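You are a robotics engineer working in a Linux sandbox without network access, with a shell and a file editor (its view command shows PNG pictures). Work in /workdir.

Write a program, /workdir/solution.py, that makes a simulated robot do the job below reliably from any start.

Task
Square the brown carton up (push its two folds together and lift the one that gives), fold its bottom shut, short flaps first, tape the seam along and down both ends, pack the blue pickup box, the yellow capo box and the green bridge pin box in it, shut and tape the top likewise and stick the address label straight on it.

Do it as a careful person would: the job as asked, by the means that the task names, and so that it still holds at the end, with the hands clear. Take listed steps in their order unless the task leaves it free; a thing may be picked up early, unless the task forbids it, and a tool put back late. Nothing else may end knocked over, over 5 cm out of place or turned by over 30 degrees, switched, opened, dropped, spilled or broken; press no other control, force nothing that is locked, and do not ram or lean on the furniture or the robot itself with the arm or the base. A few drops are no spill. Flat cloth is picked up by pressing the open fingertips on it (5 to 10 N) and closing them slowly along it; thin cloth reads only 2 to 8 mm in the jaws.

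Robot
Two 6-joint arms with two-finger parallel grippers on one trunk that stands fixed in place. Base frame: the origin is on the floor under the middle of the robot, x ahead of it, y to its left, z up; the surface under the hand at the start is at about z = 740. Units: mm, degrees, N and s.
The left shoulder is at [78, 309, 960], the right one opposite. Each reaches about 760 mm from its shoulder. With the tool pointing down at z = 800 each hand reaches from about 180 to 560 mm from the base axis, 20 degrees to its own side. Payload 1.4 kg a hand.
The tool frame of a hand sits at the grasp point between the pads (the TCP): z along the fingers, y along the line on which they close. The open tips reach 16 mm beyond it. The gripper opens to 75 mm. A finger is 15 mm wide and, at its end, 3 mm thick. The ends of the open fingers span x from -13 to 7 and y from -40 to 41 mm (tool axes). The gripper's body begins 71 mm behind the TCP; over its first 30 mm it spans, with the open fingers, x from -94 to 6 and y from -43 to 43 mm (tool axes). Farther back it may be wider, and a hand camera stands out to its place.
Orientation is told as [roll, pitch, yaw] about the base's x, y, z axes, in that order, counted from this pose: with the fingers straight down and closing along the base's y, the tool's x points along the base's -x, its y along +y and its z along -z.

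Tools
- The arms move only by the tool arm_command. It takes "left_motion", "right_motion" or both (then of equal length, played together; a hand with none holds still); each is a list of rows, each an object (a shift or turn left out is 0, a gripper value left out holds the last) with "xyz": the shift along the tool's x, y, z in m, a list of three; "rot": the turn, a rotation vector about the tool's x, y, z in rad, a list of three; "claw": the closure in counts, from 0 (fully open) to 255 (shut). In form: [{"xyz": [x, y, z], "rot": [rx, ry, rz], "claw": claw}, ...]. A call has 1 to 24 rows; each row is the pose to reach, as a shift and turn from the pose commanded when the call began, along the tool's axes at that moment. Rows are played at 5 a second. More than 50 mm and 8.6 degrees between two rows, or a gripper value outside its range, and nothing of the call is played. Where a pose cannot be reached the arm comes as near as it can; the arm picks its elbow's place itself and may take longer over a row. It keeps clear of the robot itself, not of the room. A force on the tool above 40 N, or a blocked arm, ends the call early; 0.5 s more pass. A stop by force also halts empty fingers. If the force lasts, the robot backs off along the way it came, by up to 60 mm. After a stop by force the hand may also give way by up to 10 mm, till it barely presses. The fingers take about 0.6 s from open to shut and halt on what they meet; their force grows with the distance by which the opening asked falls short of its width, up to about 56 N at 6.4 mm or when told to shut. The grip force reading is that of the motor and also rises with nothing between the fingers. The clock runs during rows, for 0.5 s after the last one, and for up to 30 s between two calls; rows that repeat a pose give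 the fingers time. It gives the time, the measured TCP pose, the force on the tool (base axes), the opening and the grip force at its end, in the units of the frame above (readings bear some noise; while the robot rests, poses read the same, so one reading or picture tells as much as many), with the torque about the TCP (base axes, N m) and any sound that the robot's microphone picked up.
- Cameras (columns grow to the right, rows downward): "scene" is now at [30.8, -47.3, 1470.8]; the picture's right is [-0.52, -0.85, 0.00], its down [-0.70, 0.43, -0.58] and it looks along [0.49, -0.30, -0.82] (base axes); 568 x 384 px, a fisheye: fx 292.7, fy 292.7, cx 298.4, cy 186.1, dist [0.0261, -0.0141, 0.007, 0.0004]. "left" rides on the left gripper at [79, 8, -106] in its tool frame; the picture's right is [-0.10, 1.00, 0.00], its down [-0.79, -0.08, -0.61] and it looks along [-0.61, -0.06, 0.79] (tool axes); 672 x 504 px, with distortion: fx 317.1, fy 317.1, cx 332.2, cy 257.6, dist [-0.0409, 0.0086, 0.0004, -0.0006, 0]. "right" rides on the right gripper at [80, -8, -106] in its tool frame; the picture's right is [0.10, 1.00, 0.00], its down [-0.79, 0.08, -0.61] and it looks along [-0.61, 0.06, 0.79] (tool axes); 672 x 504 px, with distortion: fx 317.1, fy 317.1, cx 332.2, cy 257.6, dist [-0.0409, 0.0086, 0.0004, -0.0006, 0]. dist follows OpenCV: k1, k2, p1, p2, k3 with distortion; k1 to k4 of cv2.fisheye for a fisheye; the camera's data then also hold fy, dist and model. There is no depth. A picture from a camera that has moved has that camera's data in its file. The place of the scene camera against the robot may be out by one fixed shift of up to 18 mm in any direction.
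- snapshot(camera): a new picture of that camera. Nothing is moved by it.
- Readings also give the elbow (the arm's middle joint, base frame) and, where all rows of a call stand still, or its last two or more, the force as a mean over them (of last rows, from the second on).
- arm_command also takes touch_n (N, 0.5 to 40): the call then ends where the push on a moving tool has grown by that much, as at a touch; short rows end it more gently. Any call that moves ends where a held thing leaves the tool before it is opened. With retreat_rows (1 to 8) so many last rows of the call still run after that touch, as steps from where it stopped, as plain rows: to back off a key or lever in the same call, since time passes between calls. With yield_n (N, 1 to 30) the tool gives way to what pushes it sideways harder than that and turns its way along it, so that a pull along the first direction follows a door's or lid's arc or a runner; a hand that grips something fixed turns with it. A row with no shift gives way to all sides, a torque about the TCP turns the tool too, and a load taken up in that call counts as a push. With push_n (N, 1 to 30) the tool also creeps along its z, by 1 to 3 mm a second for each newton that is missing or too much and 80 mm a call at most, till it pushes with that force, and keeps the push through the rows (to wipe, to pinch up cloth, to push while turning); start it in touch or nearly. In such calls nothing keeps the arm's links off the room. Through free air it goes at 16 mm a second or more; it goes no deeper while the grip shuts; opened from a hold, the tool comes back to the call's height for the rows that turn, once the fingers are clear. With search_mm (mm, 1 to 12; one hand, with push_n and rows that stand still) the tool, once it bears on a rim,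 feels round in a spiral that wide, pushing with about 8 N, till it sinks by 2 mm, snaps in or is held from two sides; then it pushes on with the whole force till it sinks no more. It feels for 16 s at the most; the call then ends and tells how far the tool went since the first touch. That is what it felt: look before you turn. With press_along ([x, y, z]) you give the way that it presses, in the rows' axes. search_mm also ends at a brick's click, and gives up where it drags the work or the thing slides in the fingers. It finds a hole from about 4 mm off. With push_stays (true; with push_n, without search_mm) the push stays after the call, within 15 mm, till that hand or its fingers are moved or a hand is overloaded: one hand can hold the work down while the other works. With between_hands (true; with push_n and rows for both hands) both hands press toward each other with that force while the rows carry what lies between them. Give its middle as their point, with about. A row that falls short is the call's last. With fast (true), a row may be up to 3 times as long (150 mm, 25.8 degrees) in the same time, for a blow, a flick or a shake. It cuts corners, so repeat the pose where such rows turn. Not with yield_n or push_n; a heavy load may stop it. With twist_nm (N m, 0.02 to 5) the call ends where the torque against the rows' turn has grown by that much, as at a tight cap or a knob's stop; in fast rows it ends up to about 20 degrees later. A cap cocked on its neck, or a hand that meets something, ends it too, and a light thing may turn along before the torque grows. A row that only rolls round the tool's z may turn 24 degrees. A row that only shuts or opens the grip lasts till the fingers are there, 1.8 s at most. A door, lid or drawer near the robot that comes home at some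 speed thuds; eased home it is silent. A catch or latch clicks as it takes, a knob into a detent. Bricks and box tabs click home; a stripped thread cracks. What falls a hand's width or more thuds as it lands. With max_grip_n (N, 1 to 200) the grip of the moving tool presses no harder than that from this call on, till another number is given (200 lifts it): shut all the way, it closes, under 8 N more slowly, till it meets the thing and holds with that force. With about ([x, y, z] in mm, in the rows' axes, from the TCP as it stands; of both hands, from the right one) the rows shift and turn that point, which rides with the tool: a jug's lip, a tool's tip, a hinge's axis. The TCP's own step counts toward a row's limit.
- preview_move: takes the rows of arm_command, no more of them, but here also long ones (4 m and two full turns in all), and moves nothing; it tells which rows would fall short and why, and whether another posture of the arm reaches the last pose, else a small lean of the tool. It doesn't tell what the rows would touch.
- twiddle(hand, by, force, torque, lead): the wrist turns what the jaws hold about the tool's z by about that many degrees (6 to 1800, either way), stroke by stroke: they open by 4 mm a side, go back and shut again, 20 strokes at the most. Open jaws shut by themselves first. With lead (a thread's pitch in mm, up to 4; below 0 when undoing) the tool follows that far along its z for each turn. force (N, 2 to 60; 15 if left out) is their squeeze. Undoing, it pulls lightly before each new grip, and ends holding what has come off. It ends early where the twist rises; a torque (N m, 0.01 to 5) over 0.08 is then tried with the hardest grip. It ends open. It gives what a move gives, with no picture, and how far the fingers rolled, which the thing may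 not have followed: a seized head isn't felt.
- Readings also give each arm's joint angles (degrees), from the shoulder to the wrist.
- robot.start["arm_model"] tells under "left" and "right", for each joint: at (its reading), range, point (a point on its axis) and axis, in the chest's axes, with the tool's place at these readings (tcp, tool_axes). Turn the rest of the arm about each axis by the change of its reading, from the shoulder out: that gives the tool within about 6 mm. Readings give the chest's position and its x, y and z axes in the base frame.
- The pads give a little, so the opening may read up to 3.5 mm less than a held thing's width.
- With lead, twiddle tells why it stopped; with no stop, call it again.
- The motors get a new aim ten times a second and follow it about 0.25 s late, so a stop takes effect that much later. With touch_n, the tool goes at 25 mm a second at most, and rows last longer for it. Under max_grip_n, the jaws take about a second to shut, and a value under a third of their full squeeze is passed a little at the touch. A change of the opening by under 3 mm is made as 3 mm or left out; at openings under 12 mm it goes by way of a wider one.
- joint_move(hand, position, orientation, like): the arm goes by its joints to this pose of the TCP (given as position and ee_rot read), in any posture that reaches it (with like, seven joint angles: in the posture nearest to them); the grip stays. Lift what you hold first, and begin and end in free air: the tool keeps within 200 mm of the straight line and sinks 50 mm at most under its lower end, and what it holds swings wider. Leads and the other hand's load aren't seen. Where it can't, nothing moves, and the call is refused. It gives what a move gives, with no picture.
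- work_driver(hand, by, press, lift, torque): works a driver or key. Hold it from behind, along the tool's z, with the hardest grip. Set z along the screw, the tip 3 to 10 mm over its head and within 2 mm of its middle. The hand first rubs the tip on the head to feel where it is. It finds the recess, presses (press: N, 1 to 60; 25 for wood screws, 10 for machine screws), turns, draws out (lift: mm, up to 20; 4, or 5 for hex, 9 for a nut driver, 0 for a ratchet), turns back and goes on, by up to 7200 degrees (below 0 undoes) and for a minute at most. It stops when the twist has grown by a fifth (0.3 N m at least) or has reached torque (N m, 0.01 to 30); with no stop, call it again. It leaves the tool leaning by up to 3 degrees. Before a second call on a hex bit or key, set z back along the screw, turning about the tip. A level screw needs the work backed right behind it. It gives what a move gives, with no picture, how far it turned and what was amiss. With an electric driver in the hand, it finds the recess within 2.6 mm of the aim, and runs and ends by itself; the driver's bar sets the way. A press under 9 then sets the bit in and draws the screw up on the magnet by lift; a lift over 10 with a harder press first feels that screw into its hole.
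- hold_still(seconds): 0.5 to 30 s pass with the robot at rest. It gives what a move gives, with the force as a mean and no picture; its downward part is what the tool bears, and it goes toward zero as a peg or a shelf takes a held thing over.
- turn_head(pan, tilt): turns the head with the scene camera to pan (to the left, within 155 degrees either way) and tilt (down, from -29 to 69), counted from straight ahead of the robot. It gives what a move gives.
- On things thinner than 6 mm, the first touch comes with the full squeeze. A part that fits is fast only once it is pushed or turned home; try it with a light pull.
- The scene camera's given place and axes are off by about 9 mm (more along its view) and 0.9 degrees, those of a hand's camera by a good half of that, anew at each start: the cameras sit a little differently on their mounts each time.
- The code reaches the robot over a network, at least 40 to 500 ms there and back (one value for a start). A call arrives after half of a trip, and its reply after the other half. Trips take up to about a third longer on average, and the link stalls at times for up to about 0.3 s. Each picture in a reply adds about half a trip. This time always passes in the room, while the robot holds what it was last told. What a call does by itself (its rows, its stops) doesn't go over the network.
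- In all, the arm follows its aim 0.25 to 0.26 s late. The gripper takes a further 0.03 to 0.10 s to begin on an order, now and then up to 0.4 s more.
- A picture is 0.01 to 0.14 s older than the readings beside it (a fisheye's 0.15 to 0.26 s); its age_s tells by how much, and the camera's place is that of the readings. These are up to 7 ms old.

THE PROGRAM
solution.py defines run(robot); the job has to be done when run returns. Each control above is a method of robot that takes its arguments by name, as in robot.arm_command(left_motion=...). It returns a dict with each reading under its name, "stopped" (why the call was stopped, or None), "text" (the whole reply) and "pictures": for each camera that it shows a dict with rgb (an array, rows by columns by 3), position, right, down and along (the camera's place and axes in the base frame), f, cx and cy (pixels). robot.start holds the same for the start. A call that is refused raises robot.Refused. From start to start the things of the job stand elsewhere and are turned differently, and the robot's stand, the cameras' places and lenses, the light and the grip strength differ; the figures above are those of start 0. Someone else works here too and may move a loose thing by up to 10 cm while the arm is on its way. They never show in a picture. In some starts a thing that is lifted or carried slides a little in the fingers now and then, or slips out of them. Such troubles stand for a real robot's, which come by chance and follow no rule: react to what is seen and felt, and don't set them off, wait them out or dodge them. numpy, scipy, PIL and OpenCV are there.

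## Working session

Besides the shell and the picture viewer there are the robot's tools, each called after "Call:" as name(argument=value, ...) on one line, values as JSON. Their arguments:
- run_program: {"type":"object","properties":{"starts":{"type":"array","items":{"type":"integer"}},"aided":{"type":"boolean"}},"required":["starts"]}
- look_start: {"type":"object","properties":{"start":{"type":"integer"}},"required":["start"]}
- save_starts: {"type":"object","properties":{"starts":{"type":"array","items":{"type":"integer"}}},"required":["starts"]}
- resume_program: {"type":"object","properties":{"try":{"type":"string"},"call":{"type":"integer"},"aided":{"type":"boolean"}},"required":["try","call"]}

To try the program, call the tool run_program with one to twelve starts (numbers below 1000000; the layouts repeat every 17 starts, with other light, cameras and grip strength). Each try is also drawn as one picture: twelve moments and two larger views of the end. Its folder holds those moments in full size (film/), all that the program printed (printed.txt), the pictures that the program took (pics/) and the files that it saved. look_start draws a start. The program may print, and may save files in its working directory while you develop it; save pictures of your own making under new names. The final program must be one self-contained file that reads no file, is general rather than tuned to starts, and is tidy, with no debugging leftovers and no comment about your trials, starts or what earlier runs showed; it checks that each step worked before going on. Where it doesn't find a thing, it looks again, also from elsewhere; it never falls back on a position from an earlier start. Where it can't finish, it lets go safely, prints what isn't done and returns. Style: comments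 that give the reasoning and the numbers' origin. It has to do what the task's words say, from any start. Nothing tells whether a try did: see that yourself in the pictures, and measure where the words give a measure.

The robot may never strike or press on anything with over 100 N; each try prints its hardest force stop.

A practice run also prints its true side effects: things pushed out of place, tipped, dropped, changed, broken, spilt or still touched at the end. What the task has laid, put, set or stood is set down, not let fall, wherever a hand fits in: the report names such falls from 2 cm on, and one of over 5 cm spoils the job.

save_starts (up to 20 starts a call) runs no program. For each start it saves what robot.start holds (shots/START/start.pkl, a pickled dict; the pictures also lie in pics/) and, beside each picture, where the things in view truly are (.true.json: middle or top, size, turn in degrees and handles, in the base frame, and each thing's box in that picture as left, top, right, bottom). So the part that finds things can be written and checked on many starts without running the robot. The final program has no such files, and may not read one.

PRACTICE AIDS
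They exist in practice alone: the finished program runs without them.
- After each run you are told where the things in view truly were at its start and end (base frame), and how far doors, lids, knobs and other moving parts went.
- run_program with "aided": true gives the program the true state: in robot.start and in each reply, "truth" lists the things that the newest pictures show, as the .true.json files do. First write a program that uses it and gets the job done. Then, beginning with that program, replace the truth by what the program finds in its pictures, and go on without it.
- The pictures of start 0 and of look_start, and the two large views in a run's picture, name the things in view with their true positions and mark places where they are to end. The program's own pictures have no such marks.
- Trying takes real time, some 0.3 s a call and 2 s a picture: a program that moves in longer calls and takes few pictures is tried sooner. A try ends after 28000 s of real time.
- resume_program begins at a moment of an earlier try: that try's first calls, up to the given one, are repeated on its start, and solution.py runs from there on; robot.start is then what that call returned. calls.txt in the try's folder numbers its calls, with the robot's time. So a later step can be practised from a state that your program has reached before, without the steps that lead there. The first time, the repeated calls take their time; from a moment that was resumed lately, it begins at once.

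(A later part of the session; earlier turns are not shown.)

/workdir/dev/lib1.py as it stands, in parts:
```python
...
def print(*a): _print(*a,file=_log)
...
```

```bash
cd /workdir; sed -n 1,140p src/d_things.py; cat src/c_sight.py
```

```text
# ------------------------------------------------------------ finding the things
# Each finder returns what it found, or None. near is where the thing was last; without it, or if the
# thing is no longer there, the whole of the area is searched.

BOXES = {"blue pickup box": (100, 52, 36), "yellow capo box": (95, 48, 28), "green bridge pin box": (70, 42, 26)}
LABEL, LABEL_HEIGHT = (76, 114, 0.2), 75.0
AREA = ((170, -800), (800, 350))    # what the arms reach of the table
SURE = 0.6      # a fit is believed if this share of its rim is seen; true ones have 0.8 or more, false ones 0.4


def yaw_of(R):
    return atan2d(R[1, 0], R[0, 0])


def find_box(views, name, others, near=None, floor=TABLE):
    """A box standing on any of its faces, with x along its length and z up."""
    paint, size = name.split()[0], BOXES[name]

    def place(sides, starts, rise=2.0):
        def model(x):
            return [Block([x[0], x[1], floor + sides[2] / 2 + x[3]], rot_z(x[2]), sides)]
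        x, share = best_fit(model, ([*start, 0] for start in starts), [7, 7, 14, rise], views, [paint], others, 7)
        DEV.note('box', name, sides, x, round(share, 2))  #dev
        return share, model(x)[0] if share else None

    best = place(2 * near.half, [[*near.p[:2], yaw_of(near.R)]]) if near else (0, None)
    for i, j, k in ((0, 1, 2), (0, 2, 1), (1, 2, 0)):
        if best[0] < 0.75:
            sides = (size[i], size[j], size[k])
            plan = [Block([0, 0, floor + sides[2] / 2], np.eye(3), sides)]
            starts = candidates(views, paint, plan, *AREA, np.arange(0, 180, 12), others, 3)
            best = max(best, place(sides, starts), key=lambda found: found[0])
    return best[1] if best[0] > SURE else None


def loose_flaps(carton, taped):
    """The flaps that are neither taped down nor under the carton."""
    return [key for key in carton.flaps if key[1] not in taped and carton.flap(*key).p[2] > TABLE + 45]


def fit_carton(views, like, taped, others, wide):
    """The carton near the one given, up to about wide mm and half as many degrees off; and its share."""
    flaps = loose_flaps(like, taped)

    def carton(x):
        bent = Carton(like.p, like.R, x[4], {**like.flaps, **dict(zip(flaps, x[5:]))})
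        return bent.set_down(x[:2], rot_z(x[2]) @ rot_x(like.roll), x[3])

    shear = 0.2 if like.square < 8 else 1.0 if taped else 0.6 * wide
    x, share = fit(lambda x: carton(x).blocks(), [*like.middle[:2], yaw_of(like.R), 0, like.square, *map(like.flaps.get, flaps)],
                   [wide, wide, wide / 2.5, 1.5, shear] + [4] * len(flaps), views, ["card"], others, 12)
    return carton(x), share


def evidence(views, carton, others):
    """How well the carton's edges show. One within it may fail to, where both its sides are lit alike; its rim can't."""
    total = 0.0
    for outline in (Outline(view, carton.blocks(), others, 12) for view in views):
        if len(outline.block):
            seen = outline.edges(["card"], 2, 1)[1][:, 0]
            total += np.where(outline.rim, np.interp(seen, (0.05, 0.3), (-2.5, 1)), np.interp(seen, (0.08, 0.3), (-1, 1))).sum()
    return total


def flap_angle(views, carton, key, others):
    """The angle of a flap at which the carton's edges show best; where little shows, it stays as expected."""
    return max(np.arange(-12.0, 101, 4),
               key=lambda angle: evidence(views, carton.bent({key: angle}), others) - min(abs(angle - carton.flaps[key]) / 4, 10))


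def find_carton(views, likes, taped, others, anywhere=False):
    """The carton, in one of the states that are expected, else shifted or rolled over."""
    def refined(like, wide):
        carton, share = fit_carton(views, like, taped, others, wide)
        if share > 0.3:
            for key in loose_flaps(carton, taped):
                if key[1] == carton.upper_end and carton.roll in (UPRIGHT, BOTTOM_UP):
                    carton = carton.bent({key: flap_angle(views, carton, key, others)})
            carton, share = fit_carton(views, carton, taped, others, 5)
        DEV.note('carton', round(share, 2), carton.middle, carton.roll)  #dev
        return carton, share

    def elsewhere(like):
        skin = (np.vstack([block.skin() for block in like.blocks()]) - like.middle * [1, 1, 0]) @ rot_z(yaw_of(like.R))
        low, high = np.percentile(skin, (5, 92), axis=0)
        plan = [Block((low + high) / 2, np.eye(3), high - low)]
        return [like.placed(*place) for place in candidates(views, "card", plan, (200, -450), (680, 150), np.arange(-135, -30, 9), others, 2)]

    def guesses():
        """Cartons to start from, how far off each may be, and by how much its share must be better to count."""
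        if not anywhere:
            yield from ((like, 10, 0) for like in likes)
        yield from ((guess, 10, 0) for like in likes for guess in elsewhere(like))
        yield from ((like, 25, 0) for like in likes)
        last = likes[-1]
        if last.roll == LYING and not taped:
            yield from ((guess, 10, 0.05) for square in (2, 30, 55, 80) for guess in elsewhere(last.folded(square)))
        if last.square > 50:
            yield from ((guess, 10, 0.15) for roll in (90, 180, 270) for guess in elsewhere(last.placed(0, 0, -90, last.roll + roll)))

    best, merit = None, 0.0
    for guess, wide, doubt in guesses():
        if merit > 0.8 - doubt:
            break
        carton, share = refined(guess, wide)
        if share > SURE and share - doubt > merit:
            best, merit = carton, share - doubt
    if best and taped == {-1} and max(best.flaps[side, 1] for side in best.SIDES) < 25:
        # With its top flaps straight, it has the same outline when it is rolled half round.
        twin = best.bent({(side, 1): 0 for side in best.SIDES}).set_down(best.middle + (FLAP - CARD) * best.R[:, 1], best.R @ rot_x(180))
        twin, _ = fit_carton(views, twin, taped, others, 8)
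        best = max(best, twin, key=lambda carton: evidence(views, carton, others))
    return best


def gun_marks(gun):
    """What the fits know of the gun: the top of its roll, hub, knob and roller, and the handle."""
    def at(x, y, z):
        return gun.p + gun.R @ [x, y, z]
    return [Disc(at(*ROLL[:2], 24), gun.R, 53), Disc(at(*ROLL[:2], 24.5), gun.R, 37), Disc(at(*ROLL[:2], 28.5), gun.R, 13.8),
            Disc(at(1, 0, 24.5), gun.R, ROLLER), Block(at(-228, 33, 0), gun.R, [130, 21, 29])]


GUN_PAINTS = ["card", "red", "red", "dark", "red"]


def find_gun(views, others, near=None):
    """The gun lying on its plate: flat, or else propped up on something."""
    def lying(x):
        R = rot_z(x[2]) @ rot_y(x[4]) @ rot_x(x[5])
        lowest = min((R @ [along, across, -28])[2] for along, across in ((12, 0), (-60, 90), (-150, 90), (-160, 20)))
        return Pose([*x[:2] - (R @ ROLL)[:2], TABLE - lowest + x[3]], R)

    @functools.cache
    def anywhere():
        red = [Block([0, 0, TABLE + 45], np.eye(3), [62, 62, 1]), Block([-126, -27, 0], np.eye(3), [130, 24, 1])]
        return list(candidates(views, "red", red, *AREA, np.arange(-180, 180, 8), others, 3))



# ------------------------------------------------------- fitting models to pictures

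class Disc(Block):
    """A round face; what it hides is taken to be a square within it."""
    ROUND = 1.5     # its radius over half of that square's side

    def __init__(self, centre, R, radius):
        super().__init__(centre, R, [2 * radius / self.ROUND] * 2 + [0.2])


def contour(block, eye, step):
    """Points of a block's outline as seen from the eye (in its half sizes), and the line's direction there."""
    if isinstance(block, Disc):
        angles = np.linspace(0, 360, int(10 * block.half[0] / step) + 4)[1:]
        return (block.ROUND * np.column_stack([cosd(angles), sind(angles), 0 * angles]),
                np.column_stack([-sind(angles), cosd(angles), 0 * angles]))
    eye, points, ways = (eye - block.p) @ block.R, [np.zeros((0, 3))], [np.zeros((0, 3))]
    for i, j, k in ((0, 1, 2), (1, 2, 0), (2, 0, 1)):
        n = int(2 * block.half[i] / step)
        for a, b in itertools.product((-1, 1), repeat=2) if n else ():
            if (a * eye[j] > block.half[j]) != (b * eye[k] > block.half[k]):     # just one of its faces shows
                line = np.zeros((n, 3))
                line[:, i], line[:, j], line[:, k] = (2 * np.arange(n) + 1) / n - 1, a, b
                points.append(line)
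                ways.append(np.eye(3)[[i] * n])
    return np.vstack(points), np.vstack(ways)


class Outline:
    """The points on the edges of some blocks that a view shows; rim marks those against the background."""

    def __init__(self, view, blocks, others, step, only=None):
        chosen = range(len(blocks)) if only is None else [only]
        found = [contour(blocks[k], view.p, step) for k in chosen]
        self.view, self.block = view, np.repeat(chosen, [len(local) for local, _ in found])
        self.local, way = (np.vstack(part) for part in zip(*found))
        points = self.points(blocks)
        keep = view.sees(points, [*blocks, *others])
        self.block, self.local, way, points = self.block[keep], self.local[keep], way[keep], points[keep]
        p, R, _ = (part[self.block] for part in stacked(blocks))
        out = np.cross(np.einsum("nij,nj->ni", R, way), points - view.p)
        out *= (np.sign((out * (points - p)).sum(1)) / np.linalg.norm(out, axis=1))[:, None]
        self.rim = np.isinf(reach_into(view.p, points + 2.5 * out, blocks))
        self.pixels = view.pixels(points)
        along = view.pixels(points + np.einsum("nij,nj->ni", R, way)) - self.pixels
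        normal = along[:, ::-1] * [1, -1] / np.linalg.norm(along, axis=1, keepdims=True)
        self.normal = normal * np.sign((normal * (view.pixels(points + out) - self.pixels)).sum(1, keepdims=True))

    def points(self, blocks):
        p, R, half = (part[self.block] for part in stacked(blocks))
        return p + np.einsum("nij,nj->ni", R, half * self.local)

    def shifts(self, blocks):
        """By how many pixels the edges move outward if the blocks are placed so."""
        return ((self.view.pixels(self.points(blocks)) - self.pixels) * self.normal).sum(1)

    def edges(self, paints, reach, most=5):
        """The likeliest edges across each point: how far out they are (pixels), and their merit (0 to 1)."""
        across = np.arange(-reach - 4, reach + 5)
        line = self.pixels[:, None] + across[:, None] * self.normal[:, None]
        colour = sum(sample(self.view.rgb.astype(np.float32), line + k * self.normal[:, None, ::-1] * [1, -1])
                     for k in (-1.5, 0, 1.5)) / 3
        slope = np.linalg.norm(colour[:, 2:] - colour[:, :-2], axis=2) / 2
        slope, before, after = slope[:, 3:-3], slope[:, 2:-4], slope[:, 4:-2]
        level = colour.mean(2)
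        contrast = (slope / (10 + (level[:, 2:-6] + level[:, 6:-2]) / 2)) ** 2
        paint = np.choose(self.block[:, None] % len(paints), [self.view.paint(name, line) for name in paints])
        inside, outside = np.maximum(paint[:, :-8], paint[:, 2:-6]), np.minimum(paint[:, 6:-2], paint[:, 8:])
        fits = np.where(self.rim[:, None], 0.2 * inside + 0.8 * np.maximum(inside - outside, 0), 0.5 * inside) + 0.05
        # Grain and the flutes' stripes make slopes of 2 % a pixel; a true edge has 5 % or more.
        merit = (slope >= before) * (slope > after) * fits * contrast / (contrast + 0.05 ** 2)
        merit *= sample(self.view.clear, line[:, 4:-4]) == 255
        where = across[4:-4] + (after - before) / (2 * np.maximum(2 * slope - before - after, 1e-6))
        best = np.argsort(-merit, axis=1)[:, :most]
        return np.take_along_axis(np.clip(where, -reach, reach), best, 1), np.take_along_axis(merit, best, 1)


STRAY = 0.04    # the merit of "no edge here": weaker edges count for little


def fit(model, x, spread, views, paints, others=(), step=9.0):
    """The parameters at which a model's blocks agree best with the edges in the views.

    spread is how far they may be from x. Also returns the share of its rim that is then seen, from 0 to 1.
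    """
    x, spread, n = np.array(x, float), np.array(spread, float), len(x)
    first, chance = x, np.random.default_rng(0)
    for share, starts in ((1, 24), (0.25, 6), (0.05, 1)):
        blocks = model(x)
        outlines = [o for o in (Outline(view, blocks, others, step) for view in views) if len(o.block) > 3]
        if not outlines:
            return x, 0.0
        trials = [model(x + 0.01 * change) for change in np.diag(spread)]
        rates, found = [], []
        for k, outline in enumerate(outlines):
            # Each picture may be out by a shift of its own: a hand's camera by 0.15 degrees and 0.7 mm.
            far = np.linalg.norm(outline.points(blocks) - outline.view.p, axis=1, keepdims=True)
            rate = np.zeros((len(outline.block), n + 2 * len(outlines)))
            rate[:, :n] = np.column_stack([outline.shifts(trial) for trial in trials]) / 0.01
            rate[:, n + 2 * k:n + 2 * k + 2] = outline.normal * (np.hypot(0.8, 220 / far) if outline.view.arm else 0.5)
            rates.append(rate)
            wide = np.percentile(np.linalg.norm(rate[:, :n], axis=1), 80)
            found.append(outline.edges(paints, int(min(4 + 2 * share * wide, 60))))
        rate, (where, merit) = np.vstack(rates), (np.vstack(part) for part in zip(*found))
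        prior = np.r_[(first - x) / spread, np.zeros(2 * len(outlines))]
        moves = np.zeros((starts, len(prior)))
        moves[1:, :n] = chance.normal(0, 0.9 * share, (starts - 1, n))
        loose = share * np.linalg.norm(rate[:, :n], axis=1)
        for part in (0.5, 0.35, 0.25, 0.17, 0.12, 0.08, 0.05, 0.03, 0.01, 0, 0):   # expectation maximisation, ever stricter
            blur = (part * loose) ** 2 + 0.8 ** 2
            miss = where - (moves @ rate.T)[..., None]
            belief = merit * np.exp(-miss ** 2 / (2 * blur[:, None]))
            total = STRAY + belief.sum(2)
            weight = 0.2 / (blur * total)       # neighbouring points err alike, so five count as one
            normal = (rate.T * (weight * belief.sum(2))[:, None]) @ rate + np.eye(len(prior))
            moves = np.linalg.solve(normal, ((weight * (belief * where).sum(2)) @ rate + prior)[..., None])[..., 0]
        best = np.argmax(0.2 * np.log(total).sum(1) - ((moves - prior) ** 2).sum(1) / 2)
        x = x + spread * moves[best, :n]
    rim = np.concatenate([outline.rim for outline in outlines])
    DEV.fitted = outlines, moves[best, n:].reshape(-1, 2), total[best] > 0.2, np.sqrt(np.diag(np.linalg.inv(normal[best])))[:n] * spread  #dev
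    return x, (total[best][rim] > 0.2).sum() / (rim.sum() + 4)


def from_above(views, paint, height, low, high, others=(), step=5.0):
    """A map of a colour on a level plane, as the mean of the views; and the places of its cells."""
    cells = np.stack(np.meshgrid(*map(np.arange, low, high, (step, step)), [height], indexing="ij"), -1)[:, :, 0]
    seen = [view.sees(cells, others) for view in views]
    found = sum(sees * view.paint(paint, view.pixels(cells)) for view, sees in zip(views, seen))
    return (found / np.maximum(sum(seen), 1)).astype(np.float32), cells


def candidates(views, paint, blocks, low, high, yaws, others=(), most=4, step=5.0):
    """Places (x, y, yaw) at which a colour fills the ground plan of some blocks, and ends round it."""
    reach = int(max(np.linalg.norm(block.p[:2]) + np.linalg.norm(block.half[:2]) for block in blocks) / step) + 6
    # Seen at a slant, a thing smears over any one plane; only its plan is covered both high up and low down.
    (upper, cells), (lower, _) = (from_above(views, paint, blocks[0].p[2] + up * blocks[0].half[2], np.subtract(low, step * reach),
                                             np.add(high, step * reach), others, step) for up in (0.8, -0.8))
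    plan = np.minimum(upper, lower)
    grid, scores = np.stack(np.mgrid[-reach:reach + 1, -reach:reach + 1, :1], -1)[:, :, 0] * step, []
    for yaw in yaws:
        inside = np.any([(abs((grid @ rot_z(yaw) - block.p * [1, 1, 0]) @ block.R) <= block.half).all(2) for block in blocks], 0)
        ring = cv2.dilate(inside.astype(np.uint8), np.ones((9, 9), np.uint8)) - inside
        scores.append(cv2.matchTemplate(plan, (inside / inside.sum() - ring / ring.sum()).astype(np.float32), cv2.TM_CCORR))
    scores, places = np.array(scores), []
    for _ in range(most):
        k, i, j = np.unravel_index(scores.argmax(), scores.shape)
        if scores[k, i, j] > 0.12:
            places.append([*cells[i + reach, j + reach, :2], yaws[k]])
        scores[max(k - 1, 0):k + 2, max(i - 4, 0):i + 5, max(j - 4, 0):j + 5] = -1
    return places


def best_fit(model, starts, spread, views, paints, others=(), step=9.0, ample=0.8):
    """The best of the fits from several starts, which are tried until one is ample."""
    best = (None, 0.0)
    for start in starts:
        found = fit(model, start, spread, views, paints, others, step)
        if 0.25 < found[1] <= ample:        # partly on the thing; from there, the rest may be in reach
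            found = max(found, fit(model, found[0], spread, views, paints, others, step), key=lambda found: found[1])
        best = max(best, found, key=lambda found: found[1])
        if best[1] > ample:
            break
    return best
```

```bash
cd /workdir; cat src/c_plan.py; ls runs/103_start1 | head -30; ls runs/103_start1/film | head -20
```

```text
# ------------------------------------------------------ keeping clear of things

class Block:
    """A box-shaped piece of the room."""

    def __init__(self, centre, R, size):
        self.p, self.R, self.half = np.array(centre, float), R, np.array(size, float) / 2

    def at(self, x=0.0, y=0.0, z=0.0):
        return self.p + self.R @ [x, y, z]

    def skin(self):
        """Its corners, and the middles of its edges and faces."""
        return self.p + (np.sign(BALL) * self.half) @ self.R.T


ROOM = [Block([600, 0, TABLE - 200], np.eye(3), [2000, 3000, 400]),     # the table's plane
        Block([20, 0, 790], np.eye(3), [254, 760, 204]),                # the deck that bears the arms
        Block([0, 0, 1000], np.eye(3), [90, 150, 1000])]                # the head's mast
DECK = ROOM[1]
LENS = 20       # the radius of a hand's camera


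def hand_shape(width):
    """Balls (x, y, z, radius) in the tool frame that stand for the fingers, palm, motor and camera."""
    balls = []
    for side in (1, -1):
        end, root = finger_points(width, side).reshape(2, 4, 3)
        for t in (0, 0.15, 0.33, 0.55, 0.78, 1):
            corners = end + t * (root - end)
            balls += [[*p, 0] for p in corners]
            if t > 0.3:
                balls += [[*(corners[0] + corners[2]) / 2, 0], [*(corners[1] + corners[3]) / 2, 0]]
    balls += [[x, y, -82, 14] for x in (-82, -44, -6) for y in (-33, 0, 33)]
    balls += [[-44, 0, z, 34] for z in (-115, -140)] + [[5, 0, -140, 10], [30, 0, -132, 10], [55, 0, -124, 10], [84, 0, -116, LENS]]
    return np.array(balls, float)


class Shape:
    """An arm with its hand at one opening and what it carries (balls in the tool frame)."""

    def __init__(self, arm, width, load=None):
        self.arm, self.balls = arm, hand_shape(width)
        # The fingertips may touch; farther back, more room is wanted, up to 12 mm.
        self.want = np.clip(0.2 * (TIP - self.balls[:, 2]) - 3, -3, 12)
        if load is not None:
            self.balls, self.want = np.vstack([self.balls, load]), np.r_[self.want, np.zeros(len(load))]
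        self.want = np.r_[self.want, [5] * 11]      # for the wrist and the forearm

    def spheres(self, pose, as_told=False):
        """Middles and radii of the balls of the hand, its load, the wrist and the forearm, and their room to the other arm.

        as_told gives them as the robot itself reckons them: at the commanded pose, and uncalibrated. It keeps
        its wrists and forearms 4 cm from the other arm. A true forearm is that much wider than its tube, too.
        """
        q = self.arm.joints_for(pose)
        if as_told:
            joints, along, pose = self.arm.chain(q + self.arm.wind_up(pose, q))
        else:
            joints, along, _ = self.arm.chain(q + self.arm.offset)
            joints = joints + self.arm.shift
        elbow, wrist, swivel = joints[2:5]
        back = -self.arm.side * along[4]        # the side on which the swivel's motor stands out
        tube = turn(atan2d(FOREARM[2], FOREARM[0]) * along[3]) @ unit(wrist - elbow)
        limb = np.array([[*swivel, 36], [*swivel + 45 * back, 36], [*swivel + 72 * back, 38], [*wrist, 40],
                         [*(wrist + swivel) / 2 + 25 * back, 36], [*wrist - 45 * tube, 35],
                         *([*wrist - mm * tube, 35] for mm in (90, 135, 180, 225)), [*elbow, 44]])
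        return (np.vstack([pose.p + self.balls[:, :3] @ pose.R.T, limb[:, :3]]), np.r_[self.balls[:, 3], limb[:, 3]],
                np.repeat((-np.inf, 40, 40) if as_told else (6, 6, 48), (len(self.balls), 6, 5)))


class Obstacles:
    """Blocks to keep clear of, and the other arm: its shape, followed by one or more poses."""

    def __init__(self, blocks, other=None):
        self.p, self.R, self.half = stacked(ROOM + list(blocks))
        self.other = other and {told: [np.concatenate(part) for part in zip(*(other[0].spheres(pose, told) for pose in other[1:]))]
                                for told in (False, True)}

    def gaps(self, points, which=slice(None)):
        """How far each point is from each block (the table comes first); below 0 within."""
        out = abs((points - self.p[which, None]) @ self.R[which]) - self.half[which, None]
        return np.linalg.norm(np.maximum(out, 0), axis=2) + np.minimum(out.max(2), 0)

    def spare(self, shape, pose):
        """Millimetres of room beyond what is wanted, where it is least."""
        def to_other(points, radii, room, as_told):
            if not self.other:
                return np.inf
            middles, sizes, its_room = self.other[as_told]
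            return (cdist(points, middles) - sizes - np.maximum(room[:, None], its_room)).min(1) - radii

        true, told = shape.spheres(pose), shape.spheres(pose, True)
        gap = np.minimum(self.gaps(true[0]).min(0) - true[1], to_other(*true, False)) - shape.want
        # The robot itself keeps its commanded poses off its deck, the camera by a wider margin. As it
        # breaks off a move that comes nearer, a lack of that room counts threefold.
        deck = (self.gaps(told[0], slice(1, 2))[0] - told[1] - np.where(told[1] == LENS, 28, 13)).min()
        return min(gap.min(), deck, 3 * deck, np.min(to_other(*told, True)))


def room_between(some, others):
    """The least distance between two sets of blocks, as far as their skin points tell."""
    return min(Obstacles(a).gaps(np.vstack([block.skin() for block in b]), slice(len(ROOM), None)).min()
               for a, b in ((some, others), (others, some)))


def ease(shape, stations, at_least=-np.inf):
    """How well an arm does at (pose, obstacles) stations: below 0 it can't, and 1 is ample."""
    worst = 1.0
    for pose, obstacles in stations:
        room = shape.arm.room(pose)
        worst = min(worst, room / 12, room / 2)
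        if worst > at_least:
            # Since the fingertips touch, 3 mm to spare is the most that a working pose can have.
            worst = min(worst, obstacles.spare(shape, pose) / 6 + 0.6)
        if worst <= at_least:
            break
    return worst


def easiest(options):
    """Of (cost, shape, stations, answer) options, the one whose ease less its cost is greatest: its ease and answer."""
    score, best = -np.inf, (-np.inf, None)
    for cost, shape, stations, answer in sorted(options, key=lambda option: option[0]):
        if 1 - cost <= score:
            break
        found = ease(shape, stations, score + cost)
        if found - cost > score:
            score, best = found - cost, (found, answer)
            DEV.best = shape, stations, answer  #dev
    return best


def best_of(options, what, least=-0.5):
    found, answer = easiest(options)
    DEV.chose(what, found, 0)  #dev
    if found < least:
        raise Unreachable(f"no way to {what}")
    return answer


def route(shape, obstacles, first, last, preferred=()):
    """Rows for a free way between two poses: the first clear one of the preferred lists of stops, else the shortest one found."""
    arm, chance = shape.arm, np.random.default_rng(0)
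    a, b = arm.joints_for(first), arm.joints_for(last)
    ends = [min(obstacles.spare(shape, pose), 14) - 1 for pose in (first, last)]

    def stop(end, t, wide):
        """A posture near one end, or on the way, and higher up."""
        pose = arm.pose_at(a + t * (b - a)) if end is None else end
        lift = chance.uniform(0, 1.5) * Z - chance.uniform(0, 1) * pose.R[:, 2] + chance.normal(0, 0.3, 3)
        q = arm.joints_for(pose.shifted(wide * lift))
        return np.clip(q + chance.normal(0, wide / 25, 6), JOINT_LOW + 8, JOINT_HIGH - 8)

    ways = [[a, b]]
    for wide in np.repeat([50, 90, 140, 200], 25):
        ways += [[a, stop(None, chance.uniform(0.2, 0.8), wide), b], [a, stop(first, 0, wide), stop(last, 1, wide), b]]
    ways.sort(key=lambda way: np.linalg.norm(np.diff(way, axis=0) * [2, 2, 2, 1, 1, 0.5], axis=1).sum())
    ways = [[a, *map(arm.joints_for, stops), b] for stops in preferred] + ways
    best, pace = (-np.inf, None), 0.7 if arm.weight else 1.0        # a heavy load goes gently
    for way in ways:
        poses = [first] + [Pose(at.p, at.R, last.force, last.moment) for at in map(arm.pose_at, way[1:-1])] + [last]
        rows, worst = [row for p, q in zip(poses, poses[1:]) for row in arm.swing(p, q, pace)], 0.0
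        for row in rows[len(rows) // 2:] + rows[:len(rows) // 2]:
            # Near its ends a way can't have more room than they have.
            want = min(14, *(end + (0.15 - min(end, 0) / 60) * np.linalg.norm(row.p - pose.p)
                             for end, pose in zip(ends, (first, last))))
            worst = min(worst, obstacles.spare(shape, row) - want)
            if worst <= best[0]:
                break
        if worst > best[0]:
            best = (worst, rows)
        if worst == 0:
            break
    DEV.note('route', arm.name, round(best[0], 1), len(best[1]), np.round(ends), [round(obstacles.spare(shape, r)) for r in best[1]] if min(ends) < -6 else '')  #dev
    if best[0] < -22:
        raise Trouble(f"no free way for the {arm.name} arm")
    return best[1]
calls.txt
film
film.png
log.txt
pics
printed.txt
q0003.pkl
q0005.pkl
q0007.pkl
q0009.pkl
q0011.pkl
q0013.pkl
q0015.pkl
q0017.pkl
q0019.pkl
q0021.pkl
q0025.pkl
q0027.pkl
q0029.pkl
q0031.pkl
q0033.pkl
q0035.pkl
q0037.pkl
q0039.pkl
q0041.pkl
q0046.pkl
q0047.pkl
q0048.pkl
q0049.pkl
q0050.pkl
00_0s.png
01_31s.png
02_66s.png
03_119s.png
04_159s.png
05_204s.png
06_262s.png
07_322s.png
08_354s.png
09_403s.png
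10_438s.png
11_501s.png
```

```bash
cd /workdir; sed -n 140,229p src/d_things.py; for s in 1 6 9 10; do ls runs/103_start$s/film | tail -3; done; cat dev/mont.py
```

```text
    def starts(tilts):
        if near:
            yield [*(near.p + near.R @ ROLL)[:2], yaw_of(near.R), 0, *Rotation.from_matrix(near.R).as_euler("ZYX", True)[1:] * (len(tilts) > 1)]
        yield from ([*start, 0, *tilt] for start in anywhere() for tilt in tilts)

    for tilts, loose in (([(0, 0)], [7, 7, 4, 2, 0.1, 0.1]), ([(12, 0), (6, 10), (6, -10), (-8, 0)], [10, 10, 5, 4, 7, 7])):
        x, share = best_fit(lambda x: gun_marks(lying(x)), starts(tilts), loose, views, GUN_PAINTS, others, 7, 0.7)
        DEV.note('gun', x, round(share, 2))  #dev
        if share > SURE:
            return lying(x)
    return None


def find_gun_in_hand(view, hand, near):
    """The gun's pose in the frame of the hand, whose jaws leave it free to slide and to turn between them."""
    def held(x):
        R = near.R @ rot_y(x[3])
        return Pose(near.p + near.R @ (HANDLE + x[:3]) - R @ HANDLE, R)

    x, share = best_fit(lambda x: gun_marks(Pose(hand.p + hand.R @ held(x).p, hand.R @ held(x).R)),
                        ([0, 0, 0, degrees] for degrees in (0, 10, -10)), [6, 1, 4, 5], [view], GUN_PAINTS, step=4, ample=SURE)
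    DEV.note('      held', x, round(share, 2))  #dev
    return held(x) if share > SURE - 0.1 else None


def find_label(views, others, near=None):
    """The label on its feeder, with y pointing away from its free end."""
    def model(x):
        return [Block([x[0], x[1], TABLE + LABEL_HEIGHT + x[3]], rot_z(x[2]), LABEL)]

    def starts():
        if near:
            yield [*near.p[:2], yaw_of(near.R), 0]
        for start in candidates(views, "white", model([0, 0, 0, 0]), (420, -150), AREA[1], np.arange(-150, -29, 8), others, 3):
            yield [*start, 0]

    x, share = best_fit(model, starts(), [6, 6, 5, 2], views, ["white"], others, 7)
    DEV.note('label', x, round(share, 2))  #dev
    return model(x)[0] if share > SURE + 0.1 else None


def find_stuck_label(views, carton, others):
    """The label on the top of the shut carton."""
    def model(x):
        return [Block(carton.middle + [x[0], x[1], FACE + 0.5], rot_z(yaw_of(carton.R) + 90 + x[2]), LABEL)]

    x, share = best_fit(model, ([*s * carton.way[:2], 0] for s in (0, 25, -25)), [8, 8, 5], views, ["white"], others, 7)
    DEV.note('stuck label', x, round(share, 2))  #dev
    return model(x)[0] if share > SURE else None


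def feeder_under(label):
    return Block(label.at(y=27, z=-LABEL_HEIGHT / 2), label.R, [120, 118, LABEL_HEIGHT])


def round_label(label):
    """A block round the label's free end, which sticks to whatever brushes it."""
    return Block(label.at(y=-32, z=-3), label.R, [LABEL[0] + 16, 60, 26])


def find_leaflet(spots, views):
    """The leaflet behind the carton. Its plane, leaning back by 27 degrees, holds most of the raised spots."""
    spots = spots[(spots[:, 2] > TABLE + 20) & (spots[:, 0] > 400) & (spots[:, 1] < 250) & (spots[:, 1] > -650)]
    best = (0, None, None)
    for yaw in np.arange(-120, -60, 1.0):
        depth = spots @ rot_z(yaw) @ rot_x(-27)[:, 1]
        on = abs(depth - depth[:, None]) < 4
        best = max(best, (on.sum(1).max(), yaw, spots[on[on.sum(1).argmax()]]), key=lambda found: found[0])
    _, yaw, on = best
    across, depth = np.median(on @ rot_z(yaw) @ rot_x(-27), 0)[:2]

    def model(x):
        R = rot_z(yaw) @ rot_x(-27)
        middle = R @ [across + x[0], depth + x[1], (TABLE + 133 - depth * R[2, 1]) / R[2, 2]]
        return [Block(middle, rot_z(x[2]) @ R, [420, 2, 297])]

    x, share = best_fit(model, ([shift, 0, 0] for shift in (40, 80, 0, 120)), [20, 3, 2], views, ["white"], step=25, ample=0.6)
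    DEV.note('leaflet', x, round(share, 2))  #dev
    return model(x)[0]


def find_station(views, others):
    """x of the table's front edge and y of the station's left border, from the blue mat beyond that border."""
    blue, cells = from_above(views, "blue mat", TABLE, (130, -50), (620, 500), others)
    along = np.median(blue[cells[:, 0, 0] > 400], 0)
    j = 5 + np.argmax([np.minimum(along[j:j + 5], 0.6).mean() - along[:j].max() - along[j - 5:j].mean() for j in range(5, len(along) - 5)])
    strip = blue[:, j + 1:j + 5].mean(1)
    i = np.argmax(np.convolve(strip, np.ones(6) / 6, "valid") > 0.4)
    return cells[i, 0, 0] - 12, cells[0, j, 1] - 10
09_403s.png
10_438s.png
11_501s.png
09_272s.png
10_324s.png
11_364s.png
09_428s.png
10_484s.png
11_548s.png
09_477s.png
10_501s.png
11_578s.png
import sys,cv2,numpy as np,os
# mont.py out cols scale files... (suffix :r rotates by 180)
out,cols,sc=sys.argv[1],int(sys.argv[2]),float(sys.argv[3]); ims=[]
for f in sys.argv[4:]:
    rot=f.endswith(':r'); f=f[:-2] if rot else f
    im=cv2.imread(f)
    if rot: im=im[::-1,::-1].copy()
    im=cv2.resize(im,None,fx=sc,fy=sc,interpolation=cv2.INTER_CUBIC if sc>1 else cv2.INTER_AREA)
    cv2.putText(im,os.path.basename(f)[:-4],(4,16),0,.5,(0,255,255),1); ims.append(im)
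H=max(i.shape[0] for i in ims); W=max(i.shape[1] for i in ims)
ims=[cv2.copyMakeBorder(i,0,H-i.shape[0],0,W-i.shape[1],0) for i in ims]
while len(ims)%cols: ims.append(np.zeros_like(ims[0]))
cv2.imwrite(out,np.vstack([np.hstack(ims[i:i+cols]) for i in range(0,len(ims),cols)]))
```

```bash
cd /workdir; cat src/a_core.py
```

```text
import collections
import contextlib
import functools
import itertools
import pickle  #dev
import re

import cv2
import numpy as np
from scipy.optimize import least_squares
from scipy.spatial.distance import cdist
from scipy.spatial.transform import Rotation

X, Y, Z = np.eye(3)
NONE = np.zeros(3)
TABLE = 740.0


class Trouble(Exception):
    """A step did not come off, and going on would do harm."""


class Unreachable(Trouble):
    """No posture of the arm can do a step from where the things are."""


# ---------------------------------------------------------------- geometry

def unit(v):
    return np.asarray(v, float) / np.linalg.norm(v)


def cosd(a):
    return np.cos(np.radians(a))


def sind(a):
    return np.sin(np.radians(a))


def atan2d(y, x):
    return np.degrees(np.arctan2(y, x))


def wrap(a, period=360):
    return (a + period / 2) % period - period / 2


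def rot_x(a):
    c, s = cosd(a), sind(a)
    return np.array([[1, 0, 0], [0, c, -s], [0, s, c]])


def rot_y(a):
    c, s = cosd(a), sind(a)
    return np.array([[c, 0, s], [0, 1, 0], [-s, 0, c]])


def rot_z(a):
    c, s = cosd(a), sind(a)
    return np.array([[c, -s, 0], [s, c, 0], [0, 0, 1]])


def turn(vector):
    """The rotation about a vector by its length in degrees."""
    return cv2.Rodrigues(np.radians(np.asarray(vector, float)))[0]


def turn_of(R):
    return np.degrees(Rotation.from_matrix(R).as_rotvec())


def rpy(roll, pitch, yaw):
    """Tool axes for the robot's roll, pitch and yaw (all 0: fingers down)."""
    return rot_z(yaw) @ rot_y(pitch) @ rot_x(roll) @ np.diag([-1.0, 1.0, -1.0])


def axes(z, x):
    """Axes with this z, and with x as near the given one as can be."""
    z = unit(z)
    x = unit(x - z * (z @ x))
    return np.column_stack([x, np.cross(z, x), z])


def cross_matrix(v):
    return np.cross(np.eye(3), v[..., None, :])


# -------------------------------------------------------------------- arms

# Lengths in mm, from robot.start["arm_model"] and matched to the pose readings.
UPPER_ARM, FOREARM, WRIST_LINK = 264.0, np.array([245.0, 0, 60]), 74.0
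WRIST_TO_TCP = np.array([44.0, 0, 166.3])           # in tool axes
TOOL_IN_WRIST = np.array([[0, 0, 1.0], [0, 1, 0], [-1, 0, 0]])
JOINT_LOW = np.array([-148, -88, 20, -88, 2, -118.0])      # the elbow is straight at 14 degrees, and hard to steer there
JOINT_HIGH = np.array([173, 118, 175, 88, 178, 118.0])
STRETCH = 515.5     # from the shoulder to the wrist, with the elbow at 20 degrees
# The joints are springs (N m/rad: torque read over lag) with dry friction, which leaves
# each of them short of its aim by this many degrees.
JOINT_SPRING = np.array([80, 80, 80, 10, 10, 10.0])
JOINT_STICK = np.array([0.2, 0.62, 0.56, 0.42, 0.48, 0.36])
MOST_LEAD = 96.0    # an arm that stays about 113 mm short of its command counts as blocked; friction adds 10
TIP = 16.0          # the fingertips reach so far beyond the TCP
OPEN = 75.0


class Pose:
    """A place of the tool, with what it is to exert there: a force (N) and a moment (N m)."""

    def __init__(self, p, R, force=NONE, moment=NONE):
        self.p, self.R = np.array(p, float), R
        self.force, self.moment = np.array(force, float), np.array(moment, float)

    def shifted(self, by):
        return Pose(self.p + by, self.R, self.force, self.moment)

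    def pushing(self, force, at=None):
        """The same place with one more force, which acts at the given point."""
        lever = NONE if at is None else (at - self.p) / 1000
        return Pose(self.p, self.R, self.force + force, self.moment + np.cross(lever, force))

    def toward(self, other, t):
        R = self.R @ turn(t * turn_of(self.R.T @ other.R))
        return Pose(self.p + t * (other.p - self.p), R, self.force + t * (other.force - self.force),
                    self.moment + t * (other.moment - self.moment))

    def apart(self, other):
        return np.linalg.norm(other.p - self.p), np.linalg.norm(turn_of(self.R.T @ other.R))


def tip_at(point, R):
    return Pose(point - TIP * R[:, 2], R)


class Arm:
    """One arm: its geometry, its errors as calibrated, and what it was last told."""

    def __init__(self, name):
        self.name, self.side = name, 1 if name == "right" else -1
        self.base = np.array([60.0, -300 * self.side, 960])
        self.offset, self.shift = np.zeros(6), np.zeros(3)      # true = read + these
        self.camera = None                  # the hand camera's place and axes in the tool frame
        self.q = self.width = None          # joints and opening as read
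        self.told = None                    # the commanded pose, from which the rows count
        self.goal = None                    # where the tool is meant to be, truly
        self.heading, self.trim = np.zeros(6), np.zeros(6)
        self.load = None                    # balls (x, y, z, radius) round what the hand carries
        self.weight, self.weight_at = 0.0, NONE     # its weight (N), and where that acts, in the tool frame

    def chain(self, q):
        """Points on the six joint axes, the axes, and the tool's pose, for ideal joints."""
        R = rot_z(self.side * q[0])
        points, along = [self.base, self.base + 20 * R[:, 0]], [self.side * Z, R[:, 1]]
        for angle, link in ((q[1], UPPER_ARM * Z), (q[2] - 90, FOREARM), (q[3], WRIST_LINK * X)):
            R = R @ rot_y(angle)
            points.append(points[-1] + R @ link)
            along.append(R[:, 1])
        along[-1] = -self.side * R[:, 2]
        R = R @ rot_z(-self.side * (q[4] - 90))
        points.append(points[-1])
        along.append(self.side * R[:, 0])
        R = R @ rot_x(self.side * q[5]) @ TOOL_IN_WRIST
        return np.array(points), np.array(along), Pose(points[-1] + R @ WRIST_TO_TCP, R)

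    def solve(self, p, R):
        """Ideal joints for a pose, elbow up. For each 4 mm that it is out of reach, the elbow is a degree past its limit."""
        wrist = p - R @ WRIST_TO_TCP - self.base
        yaw = atan2d(wrist[1], wrist[0])
        M = rot_z(-yaw) @ R @ TOOL_IN_WRIST.T
        swing, dip = np.degrees(np.arcsin(np.clip(M[1, 0], -1, 1))), atan2d(-M[2, 0], M[0, 0])
        M = rot_z(-swing) @ rot_y(-dip) @ M
        out = np.hypot(wrist[0], wrist[1]) - 20 - WRIST_LINK * cosd(dip)
        up = wrist[2] + WRIST_LINK * sind(dip)
        span, rise = np.clip(np.hypot(out, up), 20, STRETCH), atan2d(up, out)
        shoulder = 90 - rise - np.degrees(np.arccos((UPPER_ARM ** 2 + span ** 2 - FOREARM @ FOREARM) / (2 * UPPER_ARM * span)))
        forearm = atan2d(FOREARM[2], FOREARM[0]) - atan2d(span * sind(rise) - UPPER_ARM * cosd(shoulder),
                                                          span * cosd(rise) - UPPER_ARM * sind(shoulder))
        return np.array([self.side * yaw, shoulder, forearm - shoulder + 90 - (np.hypot(out, up) - span) / 4, dip - forearm,
                         90 - self.side * swing, self.side * atan2d(M[2, 1], M[1, 1])])

    def pose_at(self, q):
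        """The tool's true pose where the joints read q."""
        return self.chain(q + self.offset)[2].shifted(self.shift)

    def joints_for(self, pose):
        """What the joints read when the tool is truly at this pose."""
        return self.solve(pose.p - self.shift, pose.R) - self.offset

    @property
    def pose(self):
        return self.pose_at(self.q)

    def jacobian(self, q):
        points, along, tool = self.chain(q)
        return np.hstack([np.cross(along, (tool.p - points) / 1000), along]).T

    def wind_up(self, pose, q):
        """How far the joints must be told beyond q for their springs to bear the load and exert the pose's push."""
        if self.weight:
            pose = pose.pushing(self.weight * Z, pose.p + pose.R @ self.weight_at)
        if not (pose.force.any() or pose.moment.any()):
            return np.zeros(6)
        jacobian = self.jacobian(q)
        wound = jacobian.T @ np.r_[pose.force, pose.moment] / JOINT_SPRING
        return np.degrees(wound) * min(1, MOST_LEAD / (1e-9 + 1000 * np.linalg.norm(jacobian[:3] @ wound)))

    def lead(self, pose):
        """How many millimetres the command for a pose lies beyond it."""
        q = self.joints_for(pose)
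        return self.pose_at(q + self.wind_up(pose, q)).apart(pose)[0]

    def force_at(self, point):
        """The force that the tool exerts at a point, from how far the joints lag behind their command."""
        idle = self.wind_up(self.pose, self.q)
        lag = self.solve(self.told.p, self.told.R) - self.q - JOINT_STICK * self.heading - self.trim - idle
        per_newton = np.column_stack([self.wind_up(self.pose.pushing(axis, point), self.q) - idle for axis in np.eye(3)])
        return np.linalg.lstsq(per_newton / JOINT_STICK[:, None], lag / JOINT_STICK, rcond=None)[0]

    def room(self, pose):
        """Degrees left to the nearest joint limit, at the pose and at the command for it; or millimetres to full stretch."""
        q = self.joints_for(pose)
        both = np.array([q, q + self.wind_up(pose, q)])
        reach = STRETCH * (1 - cosd((max(both[:, 2].min(), JOINT_LOW[2]) - 14) / 2) / cosd(3))
        return min((both - JOINT_LOW).min(), (JOINT_HIGH - both).min(), reach)

    def command_for(self, pose):
        """The pose to command so that the tool comes to this one, with its load and friction."""
        q = self.joints_for(pose)
        step = q - self.joints_for(self.goal)
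        self.heading = np.clip(self.heading + step / 0.15, -1, 1)
        self.goal = pose
        q = q + self.wind_up(pose, q) + JOINT_STICK * self.heading + self.trim
        return self.chain(np.clip(q, JOINT_LOW + 0.3, JOINT_HIGH - 0.3))[2]

    def line(self, poses, speed, spin=35.0):
        """Rows from the present goal straight through the poses, at so many mm and degrees a second."""
        rows, last = [], self.goal
        for pose in poses:
            mm, degrees = last.apart(pose)
            newtons = np.linalg.norm(pose.force - last.force)
            n = int(np.ceil(max(5 * mm / speed, 5 * degrees / spin, newtons / 2.5, 1e-6)))
            rows += [last.toward(pose, (i + 1) / n) for i in range(n)]
            last = pose
        return rows

    def swing(self, first, last, pace=1.0):
        """Rows from one pose to another with all joints turning evenly; at full pace, they are 38 mm and 7 degrees long."""
        a, b = self.joints_for(first), self.joints_for(last)
        probe = [self.pose_at(a + (b - a) * t) for t in np.linspace(0, 1, 9)]
        gaps = np.array([p.apart(q) for p, q in zip(probe, probe[1:])]).max(0)
        n = int(np.ceil(8 * max(gaps[0] / 38, gaps[1] / 7, 1e-6) / pace))
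        rows = []
        for t in np.arange(1, n + 1) / n:
            at, load = self.pose_at(a + (b - a) * t), first.toward(last, t)
            rows.append(Pose(at.p, at.R, load.force, load.moment))
        return rows


def claw(width):
    return int(np.clip(round(255 * (1 - width / OPEN)), 0, 255))


class Body:
    """The robot, moved in true poses."""

    def __init__(self, robot):
        self.robot = robot
        self.left, self.right = self.arms = Arm("left"), Arm("right")
        self.head = (NONE, np.eye(3))       # the scene camera's error, in its own axes
        self.greys = {}                     # each camera's colour cast and brightness
        self.heard = []
        self.take(robot.start)
        self.start_afresh()
        self.adrift = False                 # whether the commanded poses are known only roughly

    def take(self, reply):
        self.reply = reply
        for arm in self.arms:
            read = Pose(reply[arm.name + "_position"], rpy(*reply[arm.name + "_ee_rot"]))
            arm.q, arm.width = arm.solve(read.p, read.R), reply[arm.name + "_grip_width"]
        for line in reply["text"].splitlines():
            if line.startswith("heard: "):
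                self.heard += line[7:].split(", ")

    def start_afresh(self):
        """At the start and after any stop, both arms count their rows from where they are read."""
        self.adrift = True
        for arm in self.arms:
            arm.told, arm.goal = arm.chain(arm.q)[2], arm.pose
            arm.heading, arm.trim = np.zeros(6), np.zeros(6)

    def pin_down(self):
        """Makes the commanded poses certain again by giving them outright; for hands in free air."""
        for arm in self.arms if self.adrift else ():
            position, angles = self.reply[arm.name + "_position"], self.reply[arm.name + "_ee_rot"]
            self.take(self.robot.joint_move(hand=arm.name, position=list(position), orientation=list(angles),
                                            like=list(self.reply[arm.name + "_joint angles"])))
            DEV.note('pinned', arm.name, arm.told.p - position, arm.chain(arm.q)[2].p - position)  #dev
            arm.told, arm.goal = Pose(position, rpy(*angles)), arm.pose
        self.adrift = False

    def play(self, paths, widths=None, **options):
        """Plays a list of poses for each arm, together."""
        for arm, path in paths.items():
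            if min(arm.room(pose) for pose in path) < -2:
                DEV.note('dry', 'unreachable', [(i, len(path), p.p, arm.joints_for(p).round()) for i, p in enumerate(path) if arm.room(p) < -2][::3])  #dev
                raise Unreachable(f"the {arm.name} arm cannot reach")
        aims = [{arm: arm.command_for(path[min(i, len(path) - 1)]) for arm, path in paths.items()}
                for i in range(max(map(len, paths.values())))]
        while aims:
            aims = self.send(aims, widths or {}, options)

    def send(self, aims, widths, options):
        """Makes one call toward the aims, which are poses to command, and returns those that are left."""
        rows = [{arm: arm.told for arm in aims[0]}]
        while aims and len(rows) <= 24:
            mm, degrees = np.max([rows[-1][arm].apart(aim) for arm, aim in aims[0].items()], 0)
            parts = int(max(mm / 48, degrees / 8.3)) + 1        # a row may be 50 mm and 8.6 degrees
            rows.append({arm: rows[-1][arm].toward(aim, 1 / parts) for arm, aim in aims[0].items()})
            aims = aims[parts == 1:]
        motions = {arm.name + "_motion": [{"xyz": (start.R.T @ (row[arm].p - start.p) / 1000).tolist(),
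                                           "rot": np.radians(turn_of(start.R.T @ row[arm].R)).tolist(),
                                           **({"claw": claw(widths[arm])} if arm in widths else {})} for row in rows[1:]]
                   for arm, start in rows[0].items()}
        self.take(self.robot.arm_command(**motions, **options))
        stopped = self.reply["stopped"]
        short = {hand: (int(row), float(mm), float(degrees)) for hand, row, mm, degrees in re.findall(
            r"(\w+) hand out of reach.*?\(row (\d+):.*?short by ([\d.]+) mm and ([\d.]+)", self.reply["text"])}
        last = min((row for row, *_ in short.values()), default=len(rows) - 1)     # a row that falls short ends the call
        for arm, pose in rows[last].items():
            before, (_, *lacking) = rows[last - 1][arm], short.get(arm.name, (0, 0, 0))
            arm.told = pose.toward(before, min(1, max(lacking / np.maximum(pose.apart(before), 1))))
        DEV.moved(self, rows[0])  #dev
        if stopped and "left the tool" in stopped and all(arm.load is None for arm in rows[0]):
            # A flap has slid from between the fingers, which does no harm.
            wanted, self.adrift = {arm: arm.told for arm in self.arms}, True
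            for arm in self.arms:
                arm.told = arm.chain(arm.q)[2]
            return [wanted] + [{**wanted, **aim} for aim in aims]
        if stopped or short:
            told = [arm.told for arm in self.arms]
            self.start_afresh()
            if not stopped:
                self.left.told, self.right.told = told
            raise Trouble(stopped or "an arm fell short")
        return aims

    def move(self, goals, speed=150.0, spin=35.0, widths=None, **options):
        """Moves arms in straight lines, each to a pose or through a list of them."""
        paths = {arm: arm.line(goal if isinstance(goal, list) else [goal], speed, spin)
                 for arm, goal in goals.items()}
        self.play(paths, widths, **options)

    def settle(self, *arms, within=1.2):
        """Takes out what the joints still lack of their goals; for tools that touch nothing."""
        for attempt in range(5):
            off = [arm for arm in arms if max(np.array(arm.pose.apart(arm.goal)) * [1, 2]) > within]
            if not off:
                break
            for arm in off if attempt else ():      # the first time, they may only be late
                error = arm.joints_for(arm.goal) - arm.q
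                worth = abs(error) > 0.08
                # A joint that overshot has to cross its whole friction band first.
                arm.trim += worth * error * np.where(error * arm.heading > 0, 1.0, 0.4)
                arm.heading = np.where(worth, np.sign(error), arm.heading)
            self.play({arm: [arm.goal] * 2 for arm in off})

    def grip(self, widths, **options):
        self.play({arm: [arm.goal] * 4 for arm in widths}, widths, **options)

    def look(self, camera):
        picture = self.robot.snapshot(camera=camera)
        DEV.looked(self, camera, picture)  #dev
        return View(picture["pictures"][camera], self, camera)
```

```bash
cd /workdir; python3 dev/mont.py tmp/m.jpg 2 1.0 runs/103_start1/film/11_*.png runs/103_start6/film/11_*.png runs/103_start9/film/11_*.png runs/103_start10/film/11_*.png; python3 -c "
import cv2; print(cv2.imread('/workdir/tmp/m.jpg').shape)"; cat dev/off.py; cat tmp/g5.py
```

```text
(800, 1280, 3)
# offline helper: from off import *  (library + loaders of saved pictures)
import glob,sys
exec(''.join(open(f).read() for f in sorted(glob.glob('/workdir/src/*.py')))+open('/workdir/dev/devlib.py').read())
class Fake:
    def __init__(s,reply): s.start=dict(reply,text='')
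def recs(run): return [pickle.load(open(f,'rb')) for f in sorted(glob.glob(f'/workdir/runs/{run}/p[0-9]*.pkl'))]
def view_of(d,b=None,cal=False):
    b=b or Body(Fake(d['reply'])); b.take(dict(d['reply'],text=''))
    if cal:
        for a,c in zip(b.arms,d['cal'][0]): a.offset,a.shift,a.camera=c
        b.head=d['cal'][1]
    p=dict(d['pic']); p['rgb']=cv2.imdecode(p['rgb'],1); return View(p,b,d['cam'])
def shot(run,*ns):
    """job (as it was at the first of these snapshots) and views; sets the truth"""
    views=[]; job=None; DEV.truth={}
    for n in ns:
        d=pickle.load(open(glob.glob(f'/workdir/runs/{run}/q{n:04d}.pkl')[0],'rb')); st=loads(d['state']); job=job or st['job']; DEV.gauge=st['gauge']; DEV.seen=st['seen']; DEV.n=n
        DEV.eat(d); p=dict(d['pic']); p['rgb']=cv2.imdecode(p['rgb'],1); views.append(View(p,st['job'].body,d['cam']))
    return job,views
class Dry:
    """a robot that goes exactly where it is told"""
    class Refused(Exception): pass
    def __init__(s,reply):
        s.start=s.r=dict(reply,stopped=None,text='',pictures={}); s.rows=0
        s.pose={h:Pose(reply[h+'_position'],rpy(*reply[h+'_ee_rot'])) for h in('left','right')}
    def arm_command(s,**k):
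        s.r=dict(s.r)
        for h in s.pose:
            if h+'_motion' in k:
                m=k[h+'_motion'][-1]; n=len(k[h+'_motion'])
                if 'claw' in m: s.r[h+'_grip_width']=75*(1-m['claw']/255)
        s.rows+=n; return s.r
def survey(n): return f'030_start{n}' if n in (0,1,2,3,4,5,10,11) else f'064_start{n}'
def layout(n): return pickle.load(open(f'/workdir/runs/{survey(n)}/truth.pkl','rb'))
_cal={}
def surveyed(n):
    """body and calibrated survey views of layout n"""
    if not _cal: [_cal.update(pickle.load(open(f'/workdir/tmp/cal{k}.pkl','rb'))) for k in (0,1)]
    rs=recs(survey(n)); b=Body(Fake(rs[0]['reply'])); views=[view_of(dict(d,cal=_cal[n]['cal']),b,True) for d in rs]
    for v,(p,R) in zip(views,_cal[n]['poses']): v.p,v.R=p,R
    return b,views,_cal[n]['spots']
def make_dry(job):
    """turns a job into one with an ideal robot and ideal sight"""
    job.body.robot=Dry(job.body.reply); job.body.adrift=False
    def moved(b,paths):
        for a in b.arms: a.q=a.joints_for(a.goal)
    def watch(thoroughly=False):
        job.travel({a:lookout(a) for a in job.body.arms},exact=False); job.expected=None; job.stuck=job.stuck or (job.tries['stick the label on'] and Block(job.carton.middle+FACE*Z,np.eye(3),LABEL)); return []
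    def seize(arm,what,least,most,**o): job.body.grip({arm:(least+most)/2})
    def approach(poses,widths,recheck=None): job.travel(poses(),widths,exact=False)
    def look_inside(name,near):
        job.travel({job.right:job.over_carton()},{job.right:0},exact=False); c=job.carton; job.boxes.pop(name,None); job.packed[name]=Block((near.p-c.middle)@c.R,c.R.T@near.R,2*near.half)
    job.recheck_hold=lambda:None; job.packed=dict(job.packed); job.look_inside=look_inside
    DEV.moved=moved; job.watch=watch; job.seize=seize; job.approach=approach; job.glance=lambda *a:[]; job.body.look=lambda c:None; job.body.settle=lambda *a,**k:None
    DEV.in_hand=DEV.watched=DEV.rolled=lambda *a:None; DEV.pack=lambda j:None
    globals().update(tape_shown=lambda *a:[1,1,1],shows_inside=lambda *a:True)
    return job
from off import *
import re
for s in (0,9,13,7):
    run=f'102_start{s}'; L=open(f'/workdir/runs/{run}/log.txt').read().split('\n')
    k=max(i for i,l in enumerate(L) if l.startswith('DROP')); n=int(next(l for l in L[k:] if ' watch ' in l).split()[0])
    ns=sorted(int(f[-8:-4]) for f in glob.glob(f'/workdir/runs/{run}/q*.pkl')); ns=[m for m in ns if m<=n][-5:]
    job,views=shot(run,*ns); t0=time.time(); g=find_gun(views,job.carton.blocks()+job.things(['gun']),job.gun); t=DEV.truth['red tape gun']
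    print(s,round(time.time()-t0,1),g and (I(g.p+g.R@[-141.5,50.3,1]-DEV.at(t['centre'])),round(yaw_of(g.R)),round(np.degrees(np.arccos(g.R[2,2])))),t['yaw'],t['tilt'])
```

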